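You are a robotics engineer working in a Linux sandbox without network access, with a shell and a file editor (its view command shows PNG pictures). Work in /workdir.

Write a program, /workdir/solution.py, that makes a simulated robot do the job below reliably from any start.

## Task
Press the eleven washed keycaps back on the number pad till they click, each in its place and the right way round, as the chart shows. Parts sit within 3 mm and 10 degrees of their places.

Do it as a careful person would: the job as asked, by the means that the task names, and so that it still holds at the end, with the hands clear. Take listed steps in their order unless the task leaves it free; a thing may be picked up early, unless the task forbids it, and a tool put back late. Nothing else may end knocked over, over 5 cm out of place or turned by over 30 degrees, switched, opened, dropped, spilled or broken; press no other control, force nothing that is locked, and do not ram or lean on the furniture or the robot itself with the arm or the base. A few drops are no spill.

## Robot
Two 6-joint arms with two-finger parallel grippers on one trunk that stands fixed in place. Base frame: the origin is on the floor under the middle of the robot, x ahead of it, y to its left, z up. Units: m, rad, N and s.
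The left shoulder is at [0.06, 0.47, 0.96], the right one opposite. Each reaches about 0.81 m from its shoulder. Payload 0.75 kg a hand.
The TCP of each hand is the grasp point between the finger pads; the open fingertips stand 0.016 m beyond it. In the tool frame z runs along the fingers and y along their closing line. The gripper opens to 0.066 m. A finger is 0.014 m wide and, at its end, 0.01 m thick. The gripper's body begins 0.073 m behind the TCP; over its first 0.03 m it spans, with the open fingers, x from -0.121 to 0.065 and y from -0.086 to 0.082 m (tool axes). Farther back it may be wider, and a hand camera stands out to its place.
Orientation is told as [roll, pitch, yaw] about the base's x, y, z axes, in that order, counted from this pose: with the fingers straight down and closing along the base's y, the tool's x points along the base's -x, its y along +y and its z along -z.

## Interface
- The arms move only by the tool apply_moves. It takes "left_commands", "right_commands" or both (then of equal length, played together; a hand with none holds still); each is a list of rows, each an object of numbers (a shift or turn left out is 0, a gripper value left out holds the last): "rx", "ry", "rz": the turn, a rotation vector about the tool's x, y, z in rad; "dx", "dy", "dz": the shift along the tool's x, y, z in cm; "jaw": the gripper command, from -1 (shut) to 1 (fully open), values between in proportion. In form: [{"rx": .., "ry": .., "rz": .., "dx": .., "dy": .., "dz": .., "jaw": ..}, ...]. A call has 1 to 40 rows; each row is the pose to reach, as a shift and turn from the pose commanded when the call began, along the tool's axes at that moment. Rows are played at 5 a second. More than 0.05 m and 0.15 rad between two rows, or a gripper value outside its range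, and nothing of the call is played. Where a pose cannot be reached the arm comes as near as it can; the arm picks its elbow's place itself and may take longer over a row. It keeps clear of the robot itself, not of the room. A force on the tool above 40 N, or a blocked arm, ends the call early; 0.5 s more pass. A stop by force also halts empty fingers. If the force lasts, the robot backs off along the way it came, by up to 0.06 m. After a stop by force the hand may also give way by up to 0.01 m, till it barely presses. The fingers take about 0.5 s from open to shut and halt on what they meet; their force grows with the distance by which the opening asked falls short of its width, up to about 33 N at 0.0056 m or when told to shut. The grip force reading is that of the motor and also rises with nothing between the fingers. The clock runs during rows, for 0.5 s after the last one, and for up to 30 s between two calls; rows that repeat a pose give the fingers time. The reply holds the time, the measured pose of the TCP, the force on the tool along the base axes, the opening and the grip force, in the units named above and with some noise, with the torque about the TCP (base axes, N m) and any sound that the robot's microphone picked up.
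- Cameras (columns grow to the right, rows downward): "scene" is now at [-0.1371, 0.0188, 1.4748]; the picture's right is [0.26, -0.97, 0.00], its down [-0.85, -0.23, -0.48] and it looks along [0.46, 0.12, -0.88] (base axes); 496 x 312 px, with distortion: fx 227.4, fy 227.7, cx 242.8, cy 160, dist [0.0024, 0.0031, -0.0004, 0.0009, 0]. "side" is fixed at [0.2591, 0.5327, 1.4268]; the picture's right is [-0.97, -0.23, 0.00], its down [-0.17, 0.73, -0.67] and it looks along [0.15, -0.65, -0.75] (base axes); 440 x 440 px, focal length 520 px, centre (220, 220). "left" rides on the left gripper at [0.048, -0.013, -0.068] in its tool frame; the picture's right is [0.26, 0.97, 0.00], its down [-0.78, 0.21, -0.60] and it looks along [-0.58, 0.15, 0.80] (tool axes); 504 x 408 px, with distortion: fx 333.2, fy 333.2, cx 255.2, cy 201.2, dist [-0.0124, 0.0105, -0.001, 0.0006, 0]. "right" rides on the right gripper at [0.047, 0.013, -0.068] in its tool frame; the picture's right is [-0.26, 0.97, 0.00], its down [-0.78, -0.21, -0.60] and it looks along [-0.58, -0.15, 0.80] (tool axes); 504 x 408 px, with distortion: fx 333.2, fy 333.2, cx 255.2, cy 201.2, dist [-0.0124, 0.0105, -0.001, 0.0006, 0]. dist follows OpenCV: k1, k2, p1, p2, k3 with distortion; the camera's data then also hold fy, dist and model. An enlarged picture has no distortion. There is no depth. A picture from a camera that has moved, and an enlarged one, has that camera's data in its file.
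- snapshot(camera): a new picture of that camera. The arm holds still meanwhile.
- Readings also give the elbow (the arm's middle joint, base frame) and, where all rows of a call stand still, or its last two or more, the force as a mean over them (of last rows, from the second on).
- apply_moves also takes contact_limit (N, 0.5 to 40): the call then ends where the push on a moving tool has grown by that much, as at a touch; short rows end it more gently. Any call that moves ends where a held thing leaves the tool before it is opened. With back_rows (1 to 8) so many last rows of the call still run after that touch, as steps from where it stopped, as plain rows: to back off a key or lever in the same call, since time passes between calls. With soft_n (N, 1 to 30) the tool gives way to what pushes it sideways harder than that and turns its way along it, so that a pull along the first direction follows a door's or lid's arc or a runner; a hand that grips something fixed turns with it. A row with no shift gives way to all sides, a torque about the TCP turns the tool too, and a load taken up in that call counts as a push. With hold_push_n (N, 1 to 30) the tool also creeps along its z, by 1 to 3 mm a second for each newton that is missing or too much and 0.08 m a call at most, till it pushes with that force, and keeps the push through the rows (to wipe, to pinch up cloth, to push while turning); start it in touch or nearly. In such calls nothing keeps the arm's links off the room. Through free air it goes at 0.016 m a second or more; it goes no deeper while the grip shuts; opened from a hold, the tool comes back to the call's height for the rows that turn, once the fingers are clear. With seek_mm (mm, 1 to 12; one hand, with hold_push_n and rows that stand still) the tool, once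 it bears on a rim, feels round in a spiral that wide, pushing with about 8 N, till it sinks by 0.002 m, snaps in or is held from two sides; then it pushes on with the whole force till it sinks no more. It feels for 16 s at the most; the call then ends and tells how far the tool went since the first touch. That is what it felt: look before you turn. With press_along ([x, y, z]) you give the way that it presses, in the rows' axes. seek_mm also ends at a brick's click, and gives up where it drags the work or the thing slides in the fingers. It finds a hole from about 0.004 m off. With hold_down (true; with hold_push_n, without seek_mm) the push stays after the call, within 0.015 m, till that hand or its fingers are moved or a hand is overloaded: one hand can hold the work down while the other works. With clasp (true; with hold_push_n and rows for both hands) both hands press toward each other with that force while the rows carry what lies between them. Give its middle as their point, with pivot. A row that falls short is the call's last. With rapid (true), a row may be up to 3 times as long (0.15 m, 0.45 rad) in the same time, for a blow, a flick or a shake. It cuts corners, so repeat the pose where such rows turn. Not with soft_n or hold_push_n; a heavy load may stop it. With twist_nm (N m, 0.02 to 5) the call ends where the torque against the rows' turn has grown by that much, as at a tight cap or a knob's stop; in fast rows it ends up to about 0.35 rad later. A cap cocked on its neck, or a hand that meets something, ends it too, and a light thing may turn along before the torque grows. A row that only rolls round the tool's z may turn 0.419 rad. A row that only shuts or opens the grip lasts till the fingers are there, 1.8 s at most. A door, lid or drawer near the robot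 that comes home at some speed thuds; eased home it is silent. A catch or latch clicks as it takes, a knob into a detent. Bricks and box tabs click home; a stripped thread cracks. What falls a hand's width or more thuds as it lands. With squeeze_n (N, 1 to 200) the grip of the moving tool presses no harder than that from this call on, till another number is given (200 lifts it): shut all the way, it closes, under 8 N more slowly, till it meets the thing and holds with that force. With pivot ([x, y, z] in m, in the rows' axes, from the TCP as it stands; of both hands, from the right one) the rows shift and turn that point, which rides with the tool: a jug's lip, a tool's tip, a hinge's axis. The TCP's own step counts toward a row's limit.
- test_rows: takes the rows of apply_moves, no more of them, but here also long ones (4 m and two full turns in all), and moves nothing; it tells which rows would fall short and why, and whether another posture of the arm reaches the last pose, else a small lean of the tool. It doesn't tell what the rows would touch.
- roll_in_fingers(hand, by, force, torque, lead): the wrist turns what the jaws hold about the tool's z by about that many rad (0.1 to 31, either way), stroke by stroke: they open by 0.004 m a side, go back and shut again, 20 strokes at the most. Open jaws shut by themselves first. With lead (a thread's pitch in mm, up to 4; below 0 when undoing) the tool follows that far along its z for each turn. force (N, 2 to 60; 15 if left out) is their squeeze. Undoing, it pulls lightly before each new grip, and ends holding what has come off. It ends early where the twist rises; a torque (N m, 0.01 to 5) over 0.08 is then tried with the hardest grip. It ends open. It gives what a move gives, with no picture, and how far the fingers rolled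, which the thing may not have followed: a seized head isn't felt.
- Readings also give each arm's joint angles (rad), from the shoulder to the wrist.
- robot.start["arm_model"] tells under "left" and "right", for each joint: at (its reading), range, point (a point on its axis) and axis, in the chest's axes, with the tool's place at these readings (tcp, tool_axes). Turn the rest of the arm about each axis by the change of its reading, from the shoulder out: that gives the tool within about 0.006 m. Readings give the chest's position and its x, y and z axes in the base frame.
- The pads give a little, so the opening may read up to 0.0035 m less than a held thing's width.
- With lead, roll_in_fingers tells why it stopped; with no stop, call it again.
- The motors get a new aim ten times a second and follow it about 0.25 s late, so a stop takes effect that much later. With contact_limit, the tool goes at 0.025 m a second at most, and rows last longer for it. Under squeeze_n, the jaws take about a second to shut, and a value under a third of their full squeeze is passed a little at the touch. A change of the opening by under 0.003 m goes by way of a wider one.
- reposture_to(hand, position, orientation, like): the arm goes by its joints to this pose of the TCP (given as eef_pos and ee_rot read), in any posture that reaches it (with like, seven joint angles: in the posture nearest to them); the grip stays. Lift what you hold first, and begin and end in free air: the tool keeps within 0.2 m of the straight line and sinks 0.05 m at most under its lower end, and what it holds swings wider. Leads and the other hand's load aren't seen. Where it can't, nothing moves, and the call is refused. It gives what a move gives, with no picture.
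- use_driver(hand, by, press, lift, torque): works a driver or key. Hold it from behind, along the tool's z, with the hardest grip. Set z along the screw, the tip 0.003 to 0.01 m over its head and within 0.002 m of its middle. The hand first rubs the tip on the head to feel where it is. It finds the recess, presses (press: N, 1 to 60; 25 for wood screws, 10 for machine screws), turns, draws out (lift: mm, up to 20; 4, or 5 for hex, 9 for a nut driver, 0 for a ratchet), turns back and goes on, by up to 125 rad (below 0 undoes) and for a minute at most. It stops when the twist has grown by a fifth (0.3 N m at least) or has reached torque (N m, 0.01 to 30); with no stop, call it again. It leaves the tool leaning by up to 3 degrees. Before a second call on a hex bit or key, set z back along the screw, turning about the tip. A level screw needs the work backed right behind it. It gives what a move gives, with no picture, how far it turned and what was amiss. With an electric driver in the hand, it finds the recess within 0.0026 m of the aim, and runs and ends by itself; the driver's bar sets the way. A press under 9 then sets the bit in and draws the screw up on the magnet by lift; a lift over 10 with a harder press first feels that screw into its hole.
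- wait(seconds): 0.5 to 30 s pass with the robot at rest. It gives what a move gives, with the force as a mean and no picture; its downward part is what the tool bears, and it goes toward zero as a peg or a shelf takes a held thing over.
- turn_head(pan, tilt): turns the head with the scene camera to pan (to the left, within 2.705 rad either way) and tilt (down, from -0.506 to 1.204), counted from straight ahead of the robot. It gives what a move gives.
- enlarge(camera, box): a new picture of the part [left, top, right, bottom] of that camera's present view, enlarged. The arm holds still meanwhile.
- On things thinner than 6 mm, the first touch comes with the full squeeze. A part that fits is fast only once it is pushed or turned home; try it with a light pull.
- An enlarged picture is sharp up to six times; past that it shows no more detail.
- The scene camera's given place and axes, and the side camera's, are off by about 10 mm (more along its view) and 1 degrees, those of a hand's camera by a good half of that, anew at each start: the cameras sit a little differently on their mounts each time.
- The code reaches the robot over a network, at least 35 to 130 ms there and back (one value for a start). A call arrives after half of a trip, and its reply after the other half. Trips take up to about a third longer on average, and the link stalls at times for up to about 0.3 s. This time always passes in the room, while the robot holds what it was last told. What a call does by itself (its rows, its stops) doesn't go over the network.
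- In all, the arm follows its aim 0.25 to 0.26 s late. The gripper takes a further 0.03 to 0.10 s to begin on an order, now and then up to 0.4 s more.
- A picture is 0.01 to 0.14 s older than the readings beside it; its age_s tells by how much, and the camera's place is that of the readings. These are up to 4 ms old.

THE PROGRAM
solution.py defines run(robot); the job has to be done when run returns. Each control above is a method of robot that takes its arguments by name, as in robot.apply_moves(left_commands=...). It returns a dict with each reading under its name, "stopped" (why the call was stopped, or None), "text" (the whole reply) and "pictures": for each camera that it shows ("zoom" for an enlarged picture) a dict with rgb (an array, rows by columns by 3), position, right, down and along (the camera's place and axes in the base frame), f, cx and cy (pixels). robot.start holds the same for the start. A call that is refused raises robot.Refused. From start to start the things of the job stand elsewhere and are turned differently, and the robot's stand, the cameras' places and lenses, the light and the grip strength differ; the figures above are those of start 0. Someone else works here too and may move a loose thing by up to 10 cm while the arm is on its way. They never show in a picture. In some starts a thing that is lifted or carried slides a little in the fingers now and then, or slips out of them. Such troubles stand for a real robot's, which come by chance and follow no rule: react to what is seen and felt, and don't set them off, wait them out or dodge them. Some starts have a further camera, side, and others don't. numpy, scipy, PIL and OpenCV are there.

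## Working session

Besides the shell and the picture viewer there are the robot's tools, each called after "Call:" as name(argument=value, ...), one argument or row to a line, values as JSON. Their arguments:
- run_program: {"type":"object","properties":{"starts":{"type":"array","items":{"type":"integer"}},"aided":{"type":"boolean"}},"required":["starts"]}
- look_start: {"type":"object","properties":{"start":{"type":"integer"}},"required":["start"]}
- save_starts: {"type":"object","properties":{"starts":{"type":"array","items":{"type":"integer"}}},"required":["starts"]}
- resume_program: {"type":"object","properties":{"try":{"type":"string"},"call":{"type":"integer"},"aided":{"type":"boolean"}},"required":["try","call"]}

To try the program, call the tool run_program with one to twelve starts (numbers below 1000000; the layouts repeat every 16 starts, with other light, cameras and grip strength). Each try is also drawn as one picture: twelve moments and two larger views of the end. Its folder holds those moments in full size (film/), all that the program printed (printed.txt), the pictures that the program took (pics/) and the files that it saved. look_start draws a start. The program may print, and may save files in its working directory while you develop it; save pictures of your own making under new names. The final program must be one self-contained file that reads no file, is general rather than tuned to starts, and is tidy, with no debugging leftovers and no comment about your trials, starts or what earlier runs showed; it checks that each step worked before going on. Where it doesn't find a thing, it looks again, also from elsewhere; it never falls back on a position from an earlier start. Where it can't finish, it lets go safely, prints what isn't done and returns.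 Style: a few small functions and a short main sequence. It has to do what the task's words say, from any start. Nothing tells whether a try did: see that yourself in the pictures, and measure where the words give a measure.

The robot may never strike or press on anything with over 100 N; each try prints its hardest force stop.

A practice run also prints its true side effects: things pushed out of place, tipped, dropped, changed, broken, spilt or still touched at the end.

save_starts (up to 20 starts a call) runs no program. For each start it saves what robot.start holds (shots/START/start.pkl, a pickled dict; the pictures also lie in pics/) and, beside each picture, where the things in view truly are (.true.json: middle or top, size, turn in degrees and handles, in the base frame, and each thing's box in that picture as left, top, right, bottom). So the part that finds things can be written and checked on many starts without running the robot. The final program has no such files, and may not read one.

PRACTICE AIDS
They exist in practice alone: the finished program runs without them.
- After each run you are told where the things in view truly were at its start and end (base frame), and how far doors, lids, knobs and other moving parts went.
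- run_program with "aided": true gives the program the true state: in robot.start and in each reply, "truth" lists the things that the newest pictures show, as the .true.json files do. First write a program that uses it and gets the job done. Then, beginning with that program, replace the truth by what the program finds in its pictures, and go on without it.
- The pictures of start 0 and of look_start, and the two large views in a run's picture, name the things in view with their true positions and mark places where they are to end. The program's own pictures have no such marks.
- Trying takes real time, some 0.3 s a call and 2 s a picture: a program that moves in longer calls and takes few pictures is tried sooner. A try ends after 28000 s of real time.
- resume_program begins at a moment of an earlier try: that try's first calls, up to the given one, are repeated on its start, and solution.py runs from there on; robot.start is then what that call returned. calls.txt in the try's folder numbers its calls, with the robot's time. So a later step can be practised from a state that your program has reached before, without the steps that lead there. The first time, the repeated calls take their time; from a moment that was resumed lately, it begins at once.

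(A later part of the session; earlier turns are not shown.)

```bash
cd /workdir && cat src/60_looking.py src/70_planning.py
```

```text
# ---------------------------------------------------------------- looking

def measure(world, arm, name, fit, start):
    """Fits a thing from `start` and, if fit(...) accepts it, learns from that. Gives its pose in the room."""
    for _ in range(2):
        expected = world.expect(arm, name)
        result = fit(expected[0], expected[1], start)
        if result is not None and surprise(expected, result[0]) < 5:
            world.learn(expected, *result)
            return arm.camera @ result[0]
        result = fit(start, spread(4, 8), start)
        if result is None or tilt_of(arm.camera @ result[0]) > .2:
            return None
        start = result[0]
        world.put(name, arm.camera @ start)
    return None


def measure_pad(world, arm, view, start, least):
    """As measure, where at least that many of the pad's marks, and most of those in sight, must agree."""
    def fit(guess, doubt, start):
        pose, doubt, seen = fit_pad(view, world.seated, guess, doubt, start)
        good = sum(likeness > .75 for likeness in seen.values())
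        return (pose, doubt) if good >= max(least, .7 * len(seen)) else None

    return measure(world, arm, 'pad', fit, start)


def measure_cap(world, arm, view, name, start):
    def fit(guess, doubt, start):
        pose, doubt, likeness = fit_cap(view, name, guess, doubt, start)
        return (pose, doubt) if likeness > .95 else None

    return measure(world, arm, name, fit, start)


def look_at_pad(world, arm):
    return arm.look(rectangle(world.pose('pad') @ shift(*PAD_MIDDLE), PAD_HALF + 2))


def see_pad(world, arm, view, reaches=(0, 6, 45)):
    """The pad's pose if it is about where it is expected, else None."""
    for reach in reaches:
        start = world.expect(arm, 'pad')[0]
        if reach:
            start = search_pad(view, start, reach, world.seated, range(-reach, reach + 1, 2))[1]
        pose = measure_pad(world, arm, view, start, 3 + reach // 15)
        if pose is not None:
            return pose
    return None


def see_cap(world, arm, name):
    """A cap's pose if it stands about where it is expected, else None."""
    view = arm.look(rectangle(world.pose(name), (20, 20)))
    found = search_caps(view, world.expect(arm, name)[0], 16, [name], range(-20, 21, 5), 30)
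    return measure_cap(world, arm, view, name, found[0][2]) if found else None


def locate_cap(view, name, guess, reach=9):
    """A cap's pose near `guess`, which may be off by a tilt as well: (likeness, pose)."""
    pose, _, likeness = fit_cap(view, name, guess, spread(5, 1.5))
    best = likeness, pose
    for tilt in ((0, 0), (.2, 0), (-.2, 0), (0, .2), (0, -.2), (.45, 0), (-.45, 0), (0, .45), (0, -.45)):
        if best[0] > .98:
            break
        for _, _, pose in search_caps(view, guess @ twist([*tilt, 0, 0, 0, 0]), reach, [name], range(-24, 25, 8), 30)[:1]:
            for _ in range(2):
                pose, _, likeness = fit_cap(view, name, guess, spread(15, 3), pose)
            best = max(best, (likeness, pose), key=lambda trial: trial[0])
    return best


def see_held(arm):
    """Notes how the cap sits between the fingers, and raises if it isn't seen there."""
    view = arm.look(rectangle(arm.pose @ arm.held, (14, 14)))
    likeness, pose = locate_cap(view, arm.holding, arm.in_camera @ arm.held)
    if likeness < .88:
        raise Setback('the cap is not seen between the fingers')
    arm.held = inv(arm.in_camera) @ pose


def identify(view, names, rough):
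    """Which of these legends lies at a rough pose: (likeness, name, pose)."""
    trials = sorted((trial for name in names for trial in search_caps(view, rough, 1.5, [name], ALL_ROUND, 28)[:1]),
                    key=lambda trial: -trial[0])
    fits = [(name, *fit_cap(view, name, start, spread([1, 1, 8], [3, 3, 1.5]))) for _, name, start in trials[:3]]
    return max(((likeness, name, pose) for name, pose, _, likeness in fits), key=lambda fit: fit[0], default=(0, '', rough))


def spot_caps(world, arm, point):
    """Looks around a point of the bench and notes the caps that stand there."""
    view = arm.look(rectangle(shift(*point), (85, 85)))
    names = [name for name in CAPS if name not in world.seated and name != arm.holding]
    for _, _, rough in search_caps(view, inv(arm.camera) @ shift(*point), 105, names, ALL_ROUND, 20, .66)[:8]:
        likeness, name, pose = identify(view, names, rough)
        if likeness > .95 and world.heights(carry(arm.camera @ pose, [(0, 0, 0)]), CAPS)[0] > 0:
            if name not in world.known:
                world.put(name, arm.camera @ pose)
            measure_cap(world, arm, view, name, pose)


def stations(world, around, reach):
    """Takes a camera over the bench, from `around` outward and then again from other sides; yields (arm, point)."""
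    far = np.max(world.places, 0)[0] + 130
    for turn, offset in ((0, 0), (.7, 65)):
        points = [np.r_[around + step, world.bench + CAP_HEIGHT]
                  for step in product(np.arange(-390, 391, 130) + offset, repeat=2) if norm(step) < reach]
        points = [point for point in points if DECK_FRONT < point[0] < far]
        while points:
            point = points.pop(np.argmin([norm(point[:2] - around) + .5 * min(
                norm((point - arm.pose[:3, 3])[:2]) for arm in world.arms) for point in points]))
            arm = nearest_arm(world, point)
            if view_from(world, arm, point, 270, turn):
                yield arm, point


def find_caps(world, names, around, reach):
    """Looks over the bench till these caps are found; tells whether they were."""
    for arm, point in stations(world, around, reach):
        spot_caps(world, arm, point)
        if world.known.issuperset(names):
            return True
    return False


def spot_pad(world, arm, point):
    """Looks around a point for the pad, at any height that the bench may have; tells whether it is there."""
    steps = np.sqrt(world.doubt[24, 24]) * 3 // 20
    pose = shift(*point)
    for reach in (130, 25):
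        view = arm.look(rectangle(pose, (reach + 50, reach + 50)))
        camera = arm.camera
        ray = (pose - camera)[:3, 3] / (pose - camera)[2, 3]
        planes = [inv(camera) @ shift(*pose[:3, 3] + ray * (point[2] + 20 * step - pose[2, 3]))
                  for step in np.arange(-steps, steps + 1)]
        _, start = max((search_pad(view, plane, reach, world.seated, range(0, 360, 3)) for plane in planes),
                       key=lambda trial: trial[0])
        pose = camera @ start
    start, _, seen = fit_pad(view, world.seated, start, spread(4, 15))
    if sum(likeness > .75 for likeness in seen.values()) < 9:
        return False
    world.put('pad', camera @ start)
    return measure_pad(world, arm, view, start, 9) is not None


def find_pad(world):
    """Looks for the pad from high above the bench: around its last place, or in front of the robot."""
    around = carry(world.pose('pad'), PAD_MIDDLE)[:2] if world.places else (430, 0)
    world.known.discard('pad')
    for turn, step in product((0, .8), ((0, 0), (-90, 0), (90, 0), (0, 130), (0, -130), (0, 260), (0, -260))):
        point = np.r_[np.add(around, step), world.bench + PAD_HEIGHT]
        arm = nearest_arm(world, point)
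        if view_from(world, arm, point, 360, turn) and spot_pad(world, arm, point):
            return
    world.known.discard('pad')
    raise Setback('the pad is nowhere to be seen')


def find_fingers(world, arm):
    """Measures where the fingers are in the camera; the brightest of several pictures shows them on a light ground."""
    views = {}
    for aside, looks in ((130, ((66, -.7), (66, 0), (42, 0), (42, .7))), (105, ((66, .7), (66, 0), (42, 0), (42, -.7)))):
        view_from(world, arm, world.pose('pad')[:3, 3] + (-30, arm.outward * aside, 0), 240)
        home = arm.pose
        for width, turn in looks:
            pose = home @ twist([0, 0, turn, 0, 0, 0])
            arm.move(home if arm.posture(pose) is None else pose, width=width)
            view = arm.look()
            if width in views:
                view.gray = np.maximum(view.gray, views[width][0].gray)
            views[width] = view, arm.width
        pose, contrast = fit_fingers(list(views.values()), arm.in_camera)
        if contrast > .21:
            break
    arm.in_camera = pose


def calibrate(world, arm):
    """Learns the arm's errors from pictures of the pad."""
    find_fingers(world, arm)
    for distance, turn in ((210, 0), (170, 1.2), (140, -1.2)):
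        if view_from(world, arm, carry(world.pose('pad'), PAD_MIDDLE), distance, turn):
            if see_pad(world, arm, look_at_pad(world, arm), (45,)) is None:
                find_pad(world)


# ---------------------------------------------------------------- planning

DEPTH, SQUEEZE = 8., 2.
LEANS = {0: 0, -16: .8, -23: 1.1, -30: 1.6, -40: 3.5, 16: 1.2, 23: 1.8}
RELAY = 4.
Option = namedtuple('Option', 'cost arm hold')


def hold_at(depth, yaw, lean):
    """The hand's pose on a cap, with the lowest part of the fingertips over the cap's middle."""
    return hand((0, 0, -depth), yaw, lean) @ shift(TIP * np.sign(lean), 0, 0)


def span(name, hold):
    """How wide the cap's foot is between the fingers."""
    return 2 * half_size(name) @ np.abs(hold[:2, 1])


def options(world, skews=(0,)):
    return [Option(cost + .15 * abs(skew), arm, hold_at(DEPTH, np.radians(yaw + skew), np.radians(lean)))
            for arm, yaw, skew, (lean, cost) in product(world.arms, (0, 90, 180, 270), skews, LEANS.items())]


def strain(world, name, option, pose):
    """A cost for having a cap at `pose` in this hold."""
    pose = pose @ option.hold
    angles = option.arm.posture(pose)
    if angles is None:
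        return np.inf
    tight = np.array([angles[1] - 1.08, .6 - angles[2], .5 - angles[4], abs(angles[5]) - 2.7, abs(angles[3]) - 1.2])
    failed = sum(norm((failure - pose)[:3, 3]) < 12 and norm((failure - pose)[:3, :3]) < .4 for failure in world.failures)
    return (10 * tight.clip(0).sum() + 2 * max(0, 1 - angles[2]) + 3 * failed
            + clash(world, pose, span(name, option.hold) + 9, ignore=[name]))


def ranked(world, name, candidates, pose):
    """The options that can have the cap at `pose`, with that cost added, best first."""
    costed = [option._replace(cost=option.cost + strain(world, name, option, pose)) for option in candidates]
    return sorted((option for option in costed if option.cost < np.inf), key=lambda option: option.cost)


def release_height(world, name, hold):
    """How near to its seat the hand can take a cap before the fingers meet the keys around it."""
    tips = carry(hold, finger_points(span(name, hold) + 3, (0, 5))) + SEATS[name]
    floors = np.full(len(tips), SWITCH_TOP)
    for key in FIXED + list(world.seated):
        floors[(np.abs(tips - SEATS[key])[:, :2] < half_size(key) - .5).all(1)] = .8
    return max(6.5, (floors - tips[:, 2]).max())


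def placings(world, name):
    """The holds in which a cap can be brought to its seat, best first."""
    drops = [option._replace(cost=option.cost + (release_height(world, name, option.hold) > 8) * (.5 + 3 * (name == '0')))
             for option in options(world)]
    return ranked(world, name, drops, world.seat(name) @ shift(0, 0, DEPTH + 1))


def plan(world, name):
    """How to take up a cap, and whether that hold will do for its seat as well."""
    placing, here = placings(world, name), world.pose(name)
    routes = [(option.cost, option, True) for option in ranked(world, name, placing, here)[:1]]
    if placing and not (routes and routes[0][0] < placing[0].cost + RELAY):
        routes += [(option.cost + placing[0].cost + RELAY, option, False)
                   for option in ranked(world, name, options(world, (0, -18, 18, -36, 36)), here)[:1]]
    if not routes:
        raise Setback('out of reach')
    return min(routes, key=lambda route: route[0])[1:]


def free_spots(world):
    """Places on the bench, among those of the caps, where there is room to put one down."""
    hull = cv2.convexHull(np.float32(world.places))
    pad = carry(world.pose('pad'), PAD_MIDDLE)[:2]
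    ring = np.array(list(product(np.linspace(-28, 28, 5), np.linspace(-28, 28, 5), [world.bench])))
    spots = [pad + step for step in product(np.arange(-180, 181, 30.), repeat=2)]
    return [spot for spot in spots if cv2.pointPolygonTest(hull, tuple(spot), False) >= 0
            and world.heights(ring + (*spot, 0)).min() >= 0]


def standing(world, arm, spot, yaw, lean):
    """The pose of the held cap just over a spot of the bench, for a hand that stands so."""
    tips = hand((0, 0, 0), yaw, lean)
    cap = tips @ arm.held
    lowest = min(carry(cap, cap_corners(arm.holding))[:, 2].min(), carry(tips, finger_points(arm.width, [0]))[:, 2].min())
    return shift(*spot - cap[:2, 3], world.bench + 1 - lowest) @ cap


def resting_place(world, arm):
    """Where best to stand the held cap, so that it can be taken up again for its seat."""
    name, held = arm.holding, Option(0, arm, inv(arm.held))
    placing, seat = placings(world, name)[:8], world.seat(name)[:2, 3]
    leans = {np.radians(lean): cost / 2 + 8 * tilt_of(hand((0, 0, 0), 0, np.radians(lean)) @ arm.held)
             for lean, cost in LEANS.items()}
    trials = sorted(((cost + (norm(spot - arm.pose[:2, 3]) + norm(spot - seat)) / 100, spot, lean)
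                     for spot in free_spots(world) for lean, cost in leans.items()), key=lambda trial: trial[0])
    best = np.inf, None
    for (cost, spot, lean), yaw in product(trials, np.radians(np.arange(0, 360, 30))):
        if cost + placing[0].cost + .5 > best[0]:
            break
        there = standing(world, arm, spot, yaw, lean)
        cost += strain(world, name, held, there)
        if cost + placing[0].cost < best[0]:
            onward = ranked(world, name, placing, level((*spot, world.bench + CAP_HEIGHT), yaw_of(there)))
            best = min(best, (cost + (onward[0].cost if onward else 30), there), key=lambda trial: trial[0])
    if best[1] is None:
        raise Setback('there is no room to put the cap down')
    return best[1]
```

```bash
cd /workdir && cat src/80_skills.py src/90_main.py; cat dev/build.sh dev/hooks.py dev/watch.py dev/x10.py
```

```text
# ---------------------------------------------------------------- handling

def sighted(world, name, pose):
    if pose is None:
        world.known.discard(name)
        raise Setback('it is not where it was')
    return pose


def close_on_cap(arm):
    """Grips lightly: a hard grip would shoot the cap out by its sloping sides."""
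    arm.grip(0, SQUEEZE)
    for _ in range(4):
        width = arm.width
        arm.play([arm.command])
        if width - arm.width < .3:
            break


def pick(world, name):
    (_, arm, hold), direct = plan(world, name)
    width = span(name, hold) + 9
    make_room(world, arm)
    travel(world, arm, shift(0, 0, 40) @ world.pose(name) @ hold, width=width + 10)
    cap = sighted(world, name, see_cap(world, arm, name))
    arm.lower_to(shift(0, 0, DEPTH + 7) @ cap @ hold, width)
    cap = sighted(world, name, see_cap(world, arm, name))
    world.failures.append(cap @ hold)
    for last in (False, False, True):
        if not arm.settle(cap @ hold, 1.5, .8):
            raise Setback('the fingers do not get down beside the cap')
        close_on_cap(arm)
        arm.holding, arm.held, arm.direct = name, inv(arm.pose) @ cap, False
        world.known.discard(name)
        see_held(arm)
        if abs((inv(arm.held) - hold)[2, 3]) < 1.4 or last:
            break
        cap = level((arm.pose @ arm.held)[:3, 3], yaw_of(arm.pose @ arm.held))
        world.put(name, cap)
        arm.holding = None
        arm.grip(width)
    arm.direct = direct
    world.failures.pop()


def let_go(arm):
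    arm.grip(arm.width + 5)
    arm.holding = None
    arm.move(shift(0, 0, 22) @ arm.pose, pace=10)


def put_down(world, arm):
    """Stands the held cap on the bench."""
    there = resting_place(world, arm)
    goal = there @ inv(arm.held)
    travel(world, arm, shift(0, 0, 10) @ goal, 42)
    arm.settle(goal, 3, 1.5)
    world.put(arm.holding, there)
    let_go(arm)


def over_seat(world, arm, pad, rise=0):
    """The hand's pose from which to let its cap go: with the cap level, or as nearly as the arm can."""
    foot = shift(0, 0, -CAP_HEIGHT)
    goal = pad @ shift(*SEATS[arm.holding]) @ shift(0, 0, release_height(world, arm.holding, inv(arm.held)) + rise)
    for tilt in sorted(product(np.radians([0, 3, -3, 6, -6, 10, -10]), repeat=2), key=norm):
        pose = goal @ foot @ twist([*tilt, 0, 0, 0, 0]) @ inv(arm.held @ foot)
        if arm.posture(pose) is not None:
            return pose
    raise Setback('out of reach')


def aim(world, arm):
    """Looks at the held cap and at the pad, and gives the pad's pose."""
    see_held(arm)
    view = look_at_pad(world, arm)
    view.hide(arm.in_camera @ arm.held, cap_corners(arm.holding) * 1.05)
    world.nudge('pad')
    return sighted(world, 'pad', see_pad(world, arm, view))


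def set_on_stem(world, arm):
    """Lets the held cap go close over its stem."""
    name, arm.direct = arm.holding, False
    travel(world, arm, over_seat(world, arm, world.pose('pad'), 16), 42)
    pad = aim(world, arm)
    for rise in (10, 5):
        arm.lower_to(over_seat(world, arm, pad, rise))
    pad = aim(world, arm)
    for slack in (1, 1.2, 1.4, 1.6):
        arm.settle(over_seat(world, arm, pad), .9 * slack, 1.8)
        pad = aim(world, arm)
        foot = arm.held @ shift(0, 0, -CAP_HEIGHT)
        miss = untwist(inv(over_seat(world, arm, pad) @ foot) @ arm.pose @ foot)
        if norm(miss[3:5]) < 1.3 * slack and miss[5] < 2.5 * slack and norm(miss[:3]) < .08 * slack:
            let_go(arm)
            world.put(name, world.seat(name))
            world.known.discard(name)
            return
    raise Setback('the cap does not come to rest over its stem')


def see_on_stem(world, arm, name):
    """The cap's pose in the room if it lies on its stem, about level and the right way round, else None."""
    view = look_at_pad(world, arm)
    view.hide(world.expect(arm, 'pad')[0] @ shift(*SEATS[name]) @ shift(0, 0, 2), cap_corners(name))
    world.nudge('pad')
    seat = sighted(world, 'pad', see_pad(world, arm, view)) @ shift(*SEATS[name])
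    view = arm.look(rectangle(seat, (18, 18)))
    likeness, pose = locate_cap(view, name, inv(arm.camera) @ seat @ shift(0, 0, 1))
    miss = untwist(inv(seat) @ arm.camera @ pose)
    good = likeness > .92 and norm(miss[3:5]) < 4.5 and miss[5] < 7 and norm(miss[:2]) < .4 and abs(miss[2]) < .3
    return seat @ twist(miss) if good else None


def press(world, name):
    """Presses a cap that lies on its stem with the shut fingertips, harder and harder till it clicks."""
    holds = [Option(cost + norm(arm.pose[:3] - (world.seat(name) @ hold)[:3]) / 20 + norm((arm.pose - world.seat(name) @ hold)[:3, :3]),
                    arm, shift(0, 0, DEPTH) @ hold) for cost, arm, hold in options(world)]
    _, arm, hold = ranked(world, name, holds, world.seat(name) @ shift(0, 0, 1))[0]
    make_room(world, arm)
    travel(world, arm, world.seat(name) @ shift(0, 0, 22) @ hold, 42, 46)
    cap = see_on_stem(world, arm, name)
    if cap is None:
        world.seated.discard(name)
        raise Setback('the cap does not lie on its stem')
    seat, clicks = world.seat(name), arm.clicks
    top = level(cap[:3, 3], yaw_of(seat)) @ hold
    arm.settle(shift(0, 0, 4.5) @ top, 1.2, 2.5, width=0)
    for force in (4, 10, 16, 22, 28):
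        if arm.clicks == clicks:
            arm.push(top, force)
    arm.move(shift(0, 0, 22) @ top)
    if arm.clicks == clicks:
        raise Setback('the cap does not click')
    world.clicked.add(name)


# ---------------------------------------------------------------- the job

ORDER = '0.456827913'


def look_for(world, name):
    """Finds a cap that has gone from where it was: on its own stem, or anywhere on the bench."""
    last, seat = world.pose(name)[:2, 3], world.seat(name)[:3, 3]
    if norm(last - seat[:2]) < 50:
        arm = nearest_arm(world, seat)
        if view_from(world, arm, seat, 150) and see_on_stem(world, arm, name) is not None:
            world.seated.add(name)
            return
    if not find_caps(world, [name], last, 400):
        raise Setback('the cap is nowhere to be seen')


def advance(world, name):
    """Takes the next step with a cap, whatever state things are in."""
    arm = next((arm for arm in world.arms if arm.holding), None)
    if 'pad' not in world.known:
        find_pad(world)
    elif arm and arm.direct:
        set_on_stem(world, arm)
        world.seated.add(name)
    elif arm:
        put_down(world, arm)
    elif name in world.seated:
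        press(world, name)
    elif name in world.known:
        pick(world, name)
    else:
        look_for(world, name)


def survey(world):
    for arm in world.arms:
        arm.reset(arm.reach(parking(arm)))
    find_pad(world)
    pad = carry(world.pose('pad'), PAD_MIDDLE)
    for arm in sorted(world.arms, key=lambda arm: norm(arm.pose[:3, 3] - pad)):
        calibrate(world, arm)
    find_caps(world, CAPS, pad[:2], 400)


#!/bin/sh
# build.sh extra files...
cd /workdir; cat src/[1-9]*.py dev/hooks.py "$@" > solution.py
# ---- development only
import pickle,time,traceback
np.set_printoptions(precision=2,suppress=True,linewidth=220)
NAMES=dict(zip('0123456789.','zero one two three four five six seven eight nine point'.split()),pad='number')
class Spy:
    def __init__(s,robot):
        s.robot=robot; s.start=robot.start; s.Refused=robot.Refused; s.log=[]; s.truth={}; s.note(robot.start)
    def note(s,r):
        for t in r.get('truth') or []: s.truth[t['name'].split()[0]]=t
    def __getattr__(s,name):
        def call(**k):
            r=getattr(s.robot,name)(**k); s.note(r); s.log.append((name,k,r)); return r
        return call
    def true(s,name):
        t=s.truth[NAMES[name]]; T=level(np.array(t['centre'])*[1e3,1e3,0]+[0,0,t['foot_top_z'][1]*1e3],np.radians(t['yaw']))
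        return T@shift(-9.5,-3,0) if name=='pad' else T
    def save(s):
        pickle.dump((s.start,s.log),open('log.pkl','wb'))
def run(robot):
    spy=Spy(robot)
    try: main(spy)
    except Exception: traceback.print_exc(); print(traceback.format_exc())
    finally: spy.save(); print('calls',len(spy.log),'pictures',sum(n=='enlarge' for n,_,_ in spy.log),'cpu',round(time.process_time()))
def now(): return next((r['t'] for n,k,r in R.log[::-1] if 't' in r),0)
def say(*a): print('%4.0f'%now(),'#%d'%len(R.log),*a)
def tr(name):
    t=R.truth.get(NAMES[name]); return t and ((np.array(t['centre'])*1e3).round().tolist(),t['tilt'],t['yaw'],t['foot_top_z'][1])
def fmt(T): return 'xyz %s rot %s'%(T[:3,3].round(1),np.degrees(untwist(T)[:3]).round(0))
def hfmt(h):
    lean=np.arcsin(h[2,0]); low=carry(h,finger_points(17,[0]))[:,2].min()
    return 'yaw %.0f lean %.0f roll %.0f xy %s low %.1f'%(np.degrees(wrapped(yaw_of(h)+np.pi)),np.degrees(lean),np.degrees(np.arcsin(h[2,1])),h[:2,3].round(1),low)
def watch(name,show):
    f=globals()[name]
    def g(*a,**k):
        r=f(*a,**k); show(r,*a,**k); return r
    globals()[name]=g
COUNT=[0]
_lt=Arm.lower_to
def lt(s,*a,**k): COUNT[0]+=1; return _lt(s,*a,**k)
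Arm.lower_to=lt
def n(): c=COUNT[0]; COUNT[0]=0; return 'n%d'%c
def holder(): return next(a for a in W.arms if a.holding)
watch('plan',lambda r,w,name: say('==',name,r[0].arm.side,'cost %.1f'%r[0].cost,hfmt(r[0].hold)[:18],'at',w.pose(name)[:2,3].round(),'' if r[1] else 'RELAY'))
watch('pick',lambda r,w,name: say('  held',hfmt(inv(holder().held)),'w %.1f'%holder().width,n()))
_lg=let_go
def let_go(arm):
    name=arm.holding; say('  let go',hfmt(inv(arm.held)),'from',fmt(inv(W.seat(name))@arm.pose@arm.held),'elbow %.2f'%arm.angles[2],n()); _lg(arm)
watch('see_on_stem',lambda r,w,arm,name: say('  lies',r is not None and fmt(inv(w.seat(name))@r),tr(name)))
watch('press',lambda r,w,name: say('  click',n(),'F',R.log[-2][2]['left_ft_force' if 'left_commands' in R.log[-2][1] else 'right_ft_force']))
watch('find_pad',lambda r,w: say('pad',w.pose('pad')[:3,3]))
watch('calibrate',lambda r,w,a: say(a.side,'fingers',a.in_camera[:3,3],'errors',np.degrees(a.errors[:6]),'bench %.1f'%w.bench))
watch('find_caps',lambda r,w,names,*a: say('found',r,sorted(set(names)-w.known)))
def dump(robot):
    for a in W.arms: a.robot=None
    pickle.dump(({k:v for k,v in vars(W).items() if k not in ('arms','last')},[vars(a) for a in W.arms],robot.start,robot.truth),open('world.pkl','wb'))
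def restore(robot,run):
    state,arms,start,truth=pickle.load(open(f'/workdir/runs/{run}/world.pkl','rb'))
    robot.start=start; robot.truth={**truth,**robot.truth}
    A=[Arm(robot,v['side']) for v in arms]
    for a,v in zip(A,arms): vars(a).update(v); a.robot=robot
    w=World(A); keep={k:v for k,v in vars(w).items()}; vars(w).update(state)
    for n,a in enumerate(A): a.errors=w.state[12*n:12*n+12]
    return w
def now(): return next((r['t'] for n,k,r in R.log[::-1] if 't' in r),0)
def say(*a): print('%4.0f'%now(),'#%d'%len(R.log),*a)
def tr(name):
    t=R.truth.get(NAMES[name]); return t and ((np.array(t['centre'])*1e3).round().tolist(),t['tilt'],t['yaw'],t['foot_top_z'][1])
def fmt(T): return 'xyz %s rot %s'%(T[:3,3].round(1),np.degrees(untwist(T)[:3]).round(0))
def hfmt(h):
    lean=np.arcsin(h[2,0]); low=carry(h,finger_points(17,[0]))[:,2].min()
    return 'yaw %.0f lean %.0f roll %.0f xy %s low %.1f'%(np.degrees(wrapped(yaw_of(h)+np.pi)),np.degrees(lean),np.degrees(np.arcsin(h[2,1])),h[:2,3].round(1),low)
def watch(name,show):
    f=globals()[name]
    def g(*a,**k):
        r=f(*a,**k); show(r,*a,**k); return r
    globals()[name]=g
COUNT=[0]
_lt=Arm.lower_to
def lt(s,*a,**k): COUNT[0]+=1; return _lt(s,*a,**k)
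Arm.lower_to=lt
def n(): c=COUNT[0]; COUNT[0]=0; return 'n%d'%c
def holder(): return next(a for a in W.arms if a.holding)
watch('plan',lambda r,w,name: say('==',name,r[0].arm.side,'cost %.1f'%r[0].cost,hfmt(r[0].hold)[:18],'at',w.pose(name)[:2,3].round(),'' if r[1] else 'RELAY'))
watch('pick',lambda r,w,name: say('  held',hfmt(inv(holder().held)),'w %.1f'%holder().width,n()))
_lg=let_go
def let_go(arm):
    name=arm.holding; say('  let go',hfmt(inv(arm.held)),'from',fmt(inv(W.seat(name))@arm.pose@arm.held),'elbow %.2f'%arm.angles[2],n()); _lg(arm)
watch('see_on_stem',lambda r,w,arm,name: say('  lies',r is not None and fmt(inv(w.seat(name))@r),tr(name)))
watch('press',lambda r,w,name: say('  click',n(),'F',R.log[-2][2]['left_ft_force' if 'left_commands' in R.log[-2][1] else 'right_ft_force']))
watch('find_pad',lambda r,w: say('pad',w.pose('pad')[:3,3]))
watch('calibrate',lambda r,w,a: say(a.side,'fingers',a.in_camera[:3,3],'errors',np.degrees(a.errors[:6]),'bench %.1f'%w.bench))
watch('find_caps',lambda r,w,names,*a: say('found',r,sorted(set(names)-w.known)))
def main(robot):
    global W,R; R=robot
    W=w=World([Arm(robot,s) for s in ('left','right')])
    survey(w); bad=0
    for name in ORDER:
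        for attempt in range(12):
            if name in w.clicked: break
            try: advance(w,name)
            except Setback as e:
                say('  SETBACK',name,e,n(),tr(name)); bad+=1
                for a in w.arms:
                    try: draw_back(w,a)
                    except Setback as e2: say('  SETBACK2',e2); draw_back(w,a)
                t=R.truth.get(NAMES[name])
                if 'left the tool' in str(e)+str(a.stopped) and t and (t['tilt']>10 or t['foot_top_z'][1]>.76): say('ASTRAY',tr(name)); return
                if 'nowhere' in str(e) or bad>12: return
    for a in w.arms: park(w,a)
    say('done',sorted(set(CAPS)-w.clicked))
_main=main
def main(robot):
    try: _main(robot)
    finally:
        for a in W.arms: a.robot=None
        pickle.dump(({k:v for k,v in vars(W).items() if k not in ('arms','last')},[vars(a) for a in W.arms],robot.start,robot.truth),open('world.pkl','wb'))
```

```bash
cd /workdir && cat dev/d1.py dev/d2.py dev/x11.py dev/lg.py; ls runs out | head -120
```

```text
import pickle,glob,sys,numpy as np,cv2
sys.path.insert(0,'dev'); from mont import mont
NAMES=dict(zip('0123456789.','zero one two three four five six seven eight nine point'.split()))
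D=[]
for f in sorted(glob.glob('runs/022_*/data.pkl')):
    for d in pickle.load(open(f,'rb')):
        d['run']=f.split('/')[1]; d['name']=str(d['name']); d['t']=d['truth'][NAMES[d['name']]]; D.append(d)
pickle.dump(D,open('out/astray.pkl','wb')); print(len(D))
groups={}
for i,d in enumerate(D): groups.setdefault((d['run'],d['name'],d['t']['tilt']),[]).append(i)
for k,v in groups.items(): print(k[0][9:],k[1],k[2],v,[D[i]['ok'] for i in v],end=' | ')
pad=[v[min(1,len(v)-1)] for v in groups.values() if D[v[0]]['t']['centre'][2]>.755]
bench=[v[min(1,len(v)-1)] for v in groups.values() if D[v[0]]['t']['centre'][2]<=.755]
def crop(i,s): 
    im=D[i]['pic']['rgb'][...,::-1]; h,w=im.shape[:2]; return cv2.resize(im[h//2-s:h//2+s,w//2-s:w//2+s],(250,250))
cv2.imwrite('out/m.png',mont([crop(i,130) for i in pad]+[crop(i,90) for i in bench[:24-len(pad)]],6,['%d %s t%d'%(i,D[i]['name'],D[i]['t']['tilt']) for i in pad+bench]))
import pickle,glob,sys,time,numpy as np,cv2
sys.path.insert(0,'dev'); from mont import mont
for f in sorted(glob.glob('src/[1-3]*.py')): exec(open(f).read())
np.set_printoptions(precision=2,suppress=True,linewidth=200)
D=pickle.load(open('out/astray.pkl','rb'))
def draw(d,view,pose,name,col=(0,0,255),im=None):
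    im=d['pic']['rgb'][...,::-1].copy() if im is None else im
    sh=edges(name); seen=facing(sh,unit(inv(pose)[:3,3]-CAP_MIDDLE))
    for p in view.pixels(pose,sh.points[seen]): cv2.circle(im,(int(round(p[0])),int(round(p[1]))),1,col,-1)
    return im
if __name__=='__main__':
  ims=[];labs=[]
  for i in eval(sys.argv[1]):
    d=D[i]; name=d['name']; view=View(d['pic']); view.clear=np.float32(d['clear']); onpad=d['t']['centre'][2]>.755
    point=d['point'].copy(); point[2]=d['bench']+(25 if onpad else 7); t0=time.time()
    P=inv(d['camera'])@shift(*point)
    found=search_shapes(view,P,16,name,postures(name,not onpad),24 if onpad else 5)+(search_legend(view,P,16,name,12) if onpad else []); t1=time.time()
    fits=[(*fit_shape(view,name,p,spread(12,4) if onpad else spread(4,3),p),k,s) for k,(s,p) in enumerate(found)]
    fits.sort(key=lambda f:-f[0]); fits=[(*fit_shape(view,name,f[1],spread(12,4) if onpad else spread(2,2),f[1]),*f[2:]) for f in fits[:5]]
    fits.sort(key=lambda f:-f[0]); like,pose,k,s=fits[0]; W=d['camera']@pose
    print(i,name,'true',d['t']['tilt'],'tilt %.0f'%np.degrees(tilt_of(W)),'like %.2f rough %.2f rank %d coarse %.2f'%(like,roughness(view,pose,name),k,s),(carry(W,CAP_MIDDLE)-d['point']).round(),'%.1f %.1f'%(t1-t0,time.time()-t1))
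    im=draw(d,view,pose,name); c=view.pixels(pose,CAP_MIDDLE[None])[0].astype(int).clip(100,[404,308])
    ims.append(cv2.resize(im[c[1]-100:c[1]+100,c[0]-100:c[0]+100],(250,250))); labs.append('%d %.2f'%(i,like))
  cv2.imwrite('out/m.png',mont(ims[:30],6,labs))
DATA=[]
def shoot(w,name):
    t=R.truth[NAMES[name]]; off=w.pose('pad')[:3,3]-R.true('pad')[:3,3]
    point=np.array(t['centre'])*1e3+off
    for turn,dist in ((0,200),(1.3,150),(-1.3,150)):
        arm=nearest_arm(w,point)
        if not view_from(w,arm,point,dist,turn): continue
        t=R.truth[NAMES[name]]; point=np.array(t['centre'])*1e3+off
        if norm(point-w.pose('pad')[:3,3])<70:
            w.nudge('pad'); ok=see_pad(w,arm,look_at_pad(w,arm)) is not None
        else: ok=None
        view=arm.look(rectangle(shift(*point),(45,45)))
        DATA.append(dict(name=name,pic=R.log[-1][2]['pictures']['zoom'],clear=view.clear>0,camera=arm.camera,pad=w.pose('pad'),bench=w.bench,seated=set(w.seated),
            known={n:w.pose(n) for n in w.known},truth=dict(R.truth),truepad=R.true('pad'),ok=ok,point=point))
    pickle.dump(DATA,open('data.pkl','wb'))
def main(robot):
    global W,R; R=robot
    W=w=World([Arm(robot,s) for s in ('left','right')])
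    survey(w); rng=np.random.default_rng(int(abs(robot.start['left_eef_pos'][1])*1e4))
    order=list(rng.permutation(CAPS)); k=int(rng.integers(2,5)); say('order',order,k)
    def attempt(f,*a):
        try: f(*a); return True
        except Setback as e:
            say('  SETBACK',e)
            for x in w.arms:
                try: draw_back(w,x)
                except Setback: draw_back(w,x)
    for name in order[:k]:
        for _ in range(5):
            if name in w.clicked or not (name in w.known or name in w.seated or any(a.holding for a in w.arms)): break
            attempt(advance,w,name)
    todo=order[k:]; n=0
    def drop(name,onpad):
        arm=holder(); held=arm.held
        for _ in range(200):
            if onpad: spot=w.seat(name)@shift(*rng.uniform(-12,12,2),rng.uniform(18,32))
            else:
                spots=free_spots(w); spot=level((*spots[rng.integers(len(spots))],w.bench+rng.uniform(55,95)),rng.uniform(-3,3))
            pose=spot@twist([*rng.uniform(-1,1,2)*(.5 if onpad else .9),rng.uniform(-.5,.5),0,0,0])@inv(held)
            if arm.posture(pose) is not None and pose[2,2]<-.55 and clash(w,pose,25,5)<1: break
        else: return put_down(w,arm)
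        travel(w,arm,pose); hard=rng.random()<.3
        if hard: attempt(arm.grip,0,200)
        arm.holding=None; arm.grip(50); say('dropped',name,onpad,hard)
    while todo and n<11:
        name=todo.pop(0)
        if name not in w.known or not attempt(pick,w,name):
            if any(a.holding for a in w.arms): attempt(put_down,w,holder())
            continue
        n+=1
        attempt(drop,name,n%3==1 or n==5)
        if any(a.holding for a in w.arms): attempt(put_down,w,holder()); continue
        w.known.discard(name)
        attempt(lambda: (view_from(w,nearest_arm(w,w.pose('pad')[:3,3]),w.pose('pad')[:3,3],300),nearest_arm(w,w.pose('pad')[:3,3]).look()))
        t=R.truth[NAMES[name]]; say('  state',name,tr(name),'rel pad',carry(inv(R.true('pad')),np.array(t['centre'])*1e3).round())
        if t['tilt']<5 and t['foot_top_z'][1]<.755:
            if attempt(find_caps,w,[name],np.array(t['centre'][:2])*1e3,100): todo.append(name)
        else: attempt(shoot,w,name)
"""lg.py run t0 t1 [out.png]: calls of a run between two times, and a montage of their pictures"""
import sys,pickle,numpy as np,cv2
np.set_printoptions(precision=1,suppress=True,linewidth=200)
run,t0,t1=sys.argv[1],float(sys.argv[2]),float(sys.argv[3])
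start,log=pickle.load(open(f'runs/{run}/log.pkl','rb'))
t=0; ims=[]
for i,(n,k,r) in enumerate(log):
    t=r.get('t',t)
    if not t0<=t<=t1: continue
    if n=='enlarge':
        im=r['pictures']['zoom']['rgb'].copy(); cv2.putText(im,f'{i} t{t:.0f}',(4,18),0,.6,(255,255,0),2); ims.append(im); print(i,'pic',k['camera'],k['box']); continue
    s='left' if 'left_commands' in k or k.get('hand')=='left' else 'right'
    print(i,'%.1f'%t,n[:5],s[0],len(k.get(s+'_commands',[])),np.array(r[s+'_eef_pos'])*1e3,np.degrees(r[s+'_ee_rot']),'F',np.array(r[s+'_ft_force']),'w %.1f'%(1e3*r[s+'_width']),r[s+'_finger_force'],r['stopped'] or '',[l for l in r['text'].split('\n') if l.startswith('heard')] or '')
if len(sys.argv)>4 and ims:
    ims=ims[:12]; c=min(len(ims),4 if len(ims)>6 else 3); h,w=ims[0].shape[:2]
    ims=[cv2.resize(im,(w,h)) for im in ims]; ims+= [ims[0]*0]*(-len(ims)%c)
    cv2.imwrite(sys.argv[4],np.vstack([np.hstack(ims[i:i+c]) for i in range(0,len(ims),c)])[...,::-1])
out:
a1.png
a2.png
astray.pkl
cache_019_start4.pkl
cache_020_start12.pkl
cache_020_start4.pkl
capcal.pkl
h.png
h3.txt
h6_12.txt
h6_4.txt
held_016_start7.png
held_016_start8.png
ink.pkl
leg.pkl
m.png
m2.png
padcal.pkl
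s.png
scenes.png
src_v1
src_v2
src_v3
survey.pkl

runs:
002_start0
003_start0
004_start0
004_start1
004_start16
005_start0
006_start0
007_start0
008_start4
008_start9
009_start9
010_start9
011_start9
012_start9
013_start9
014_start9
015_start7
016_start7
016_start8
017_start7
017_start8
018_start2
019_start12
019_start4
020_start12
020_start4
021_start1
021_start10
021_start6
021_start7
022_start11
022_start13
022_start14
022_start3
022_start5
```

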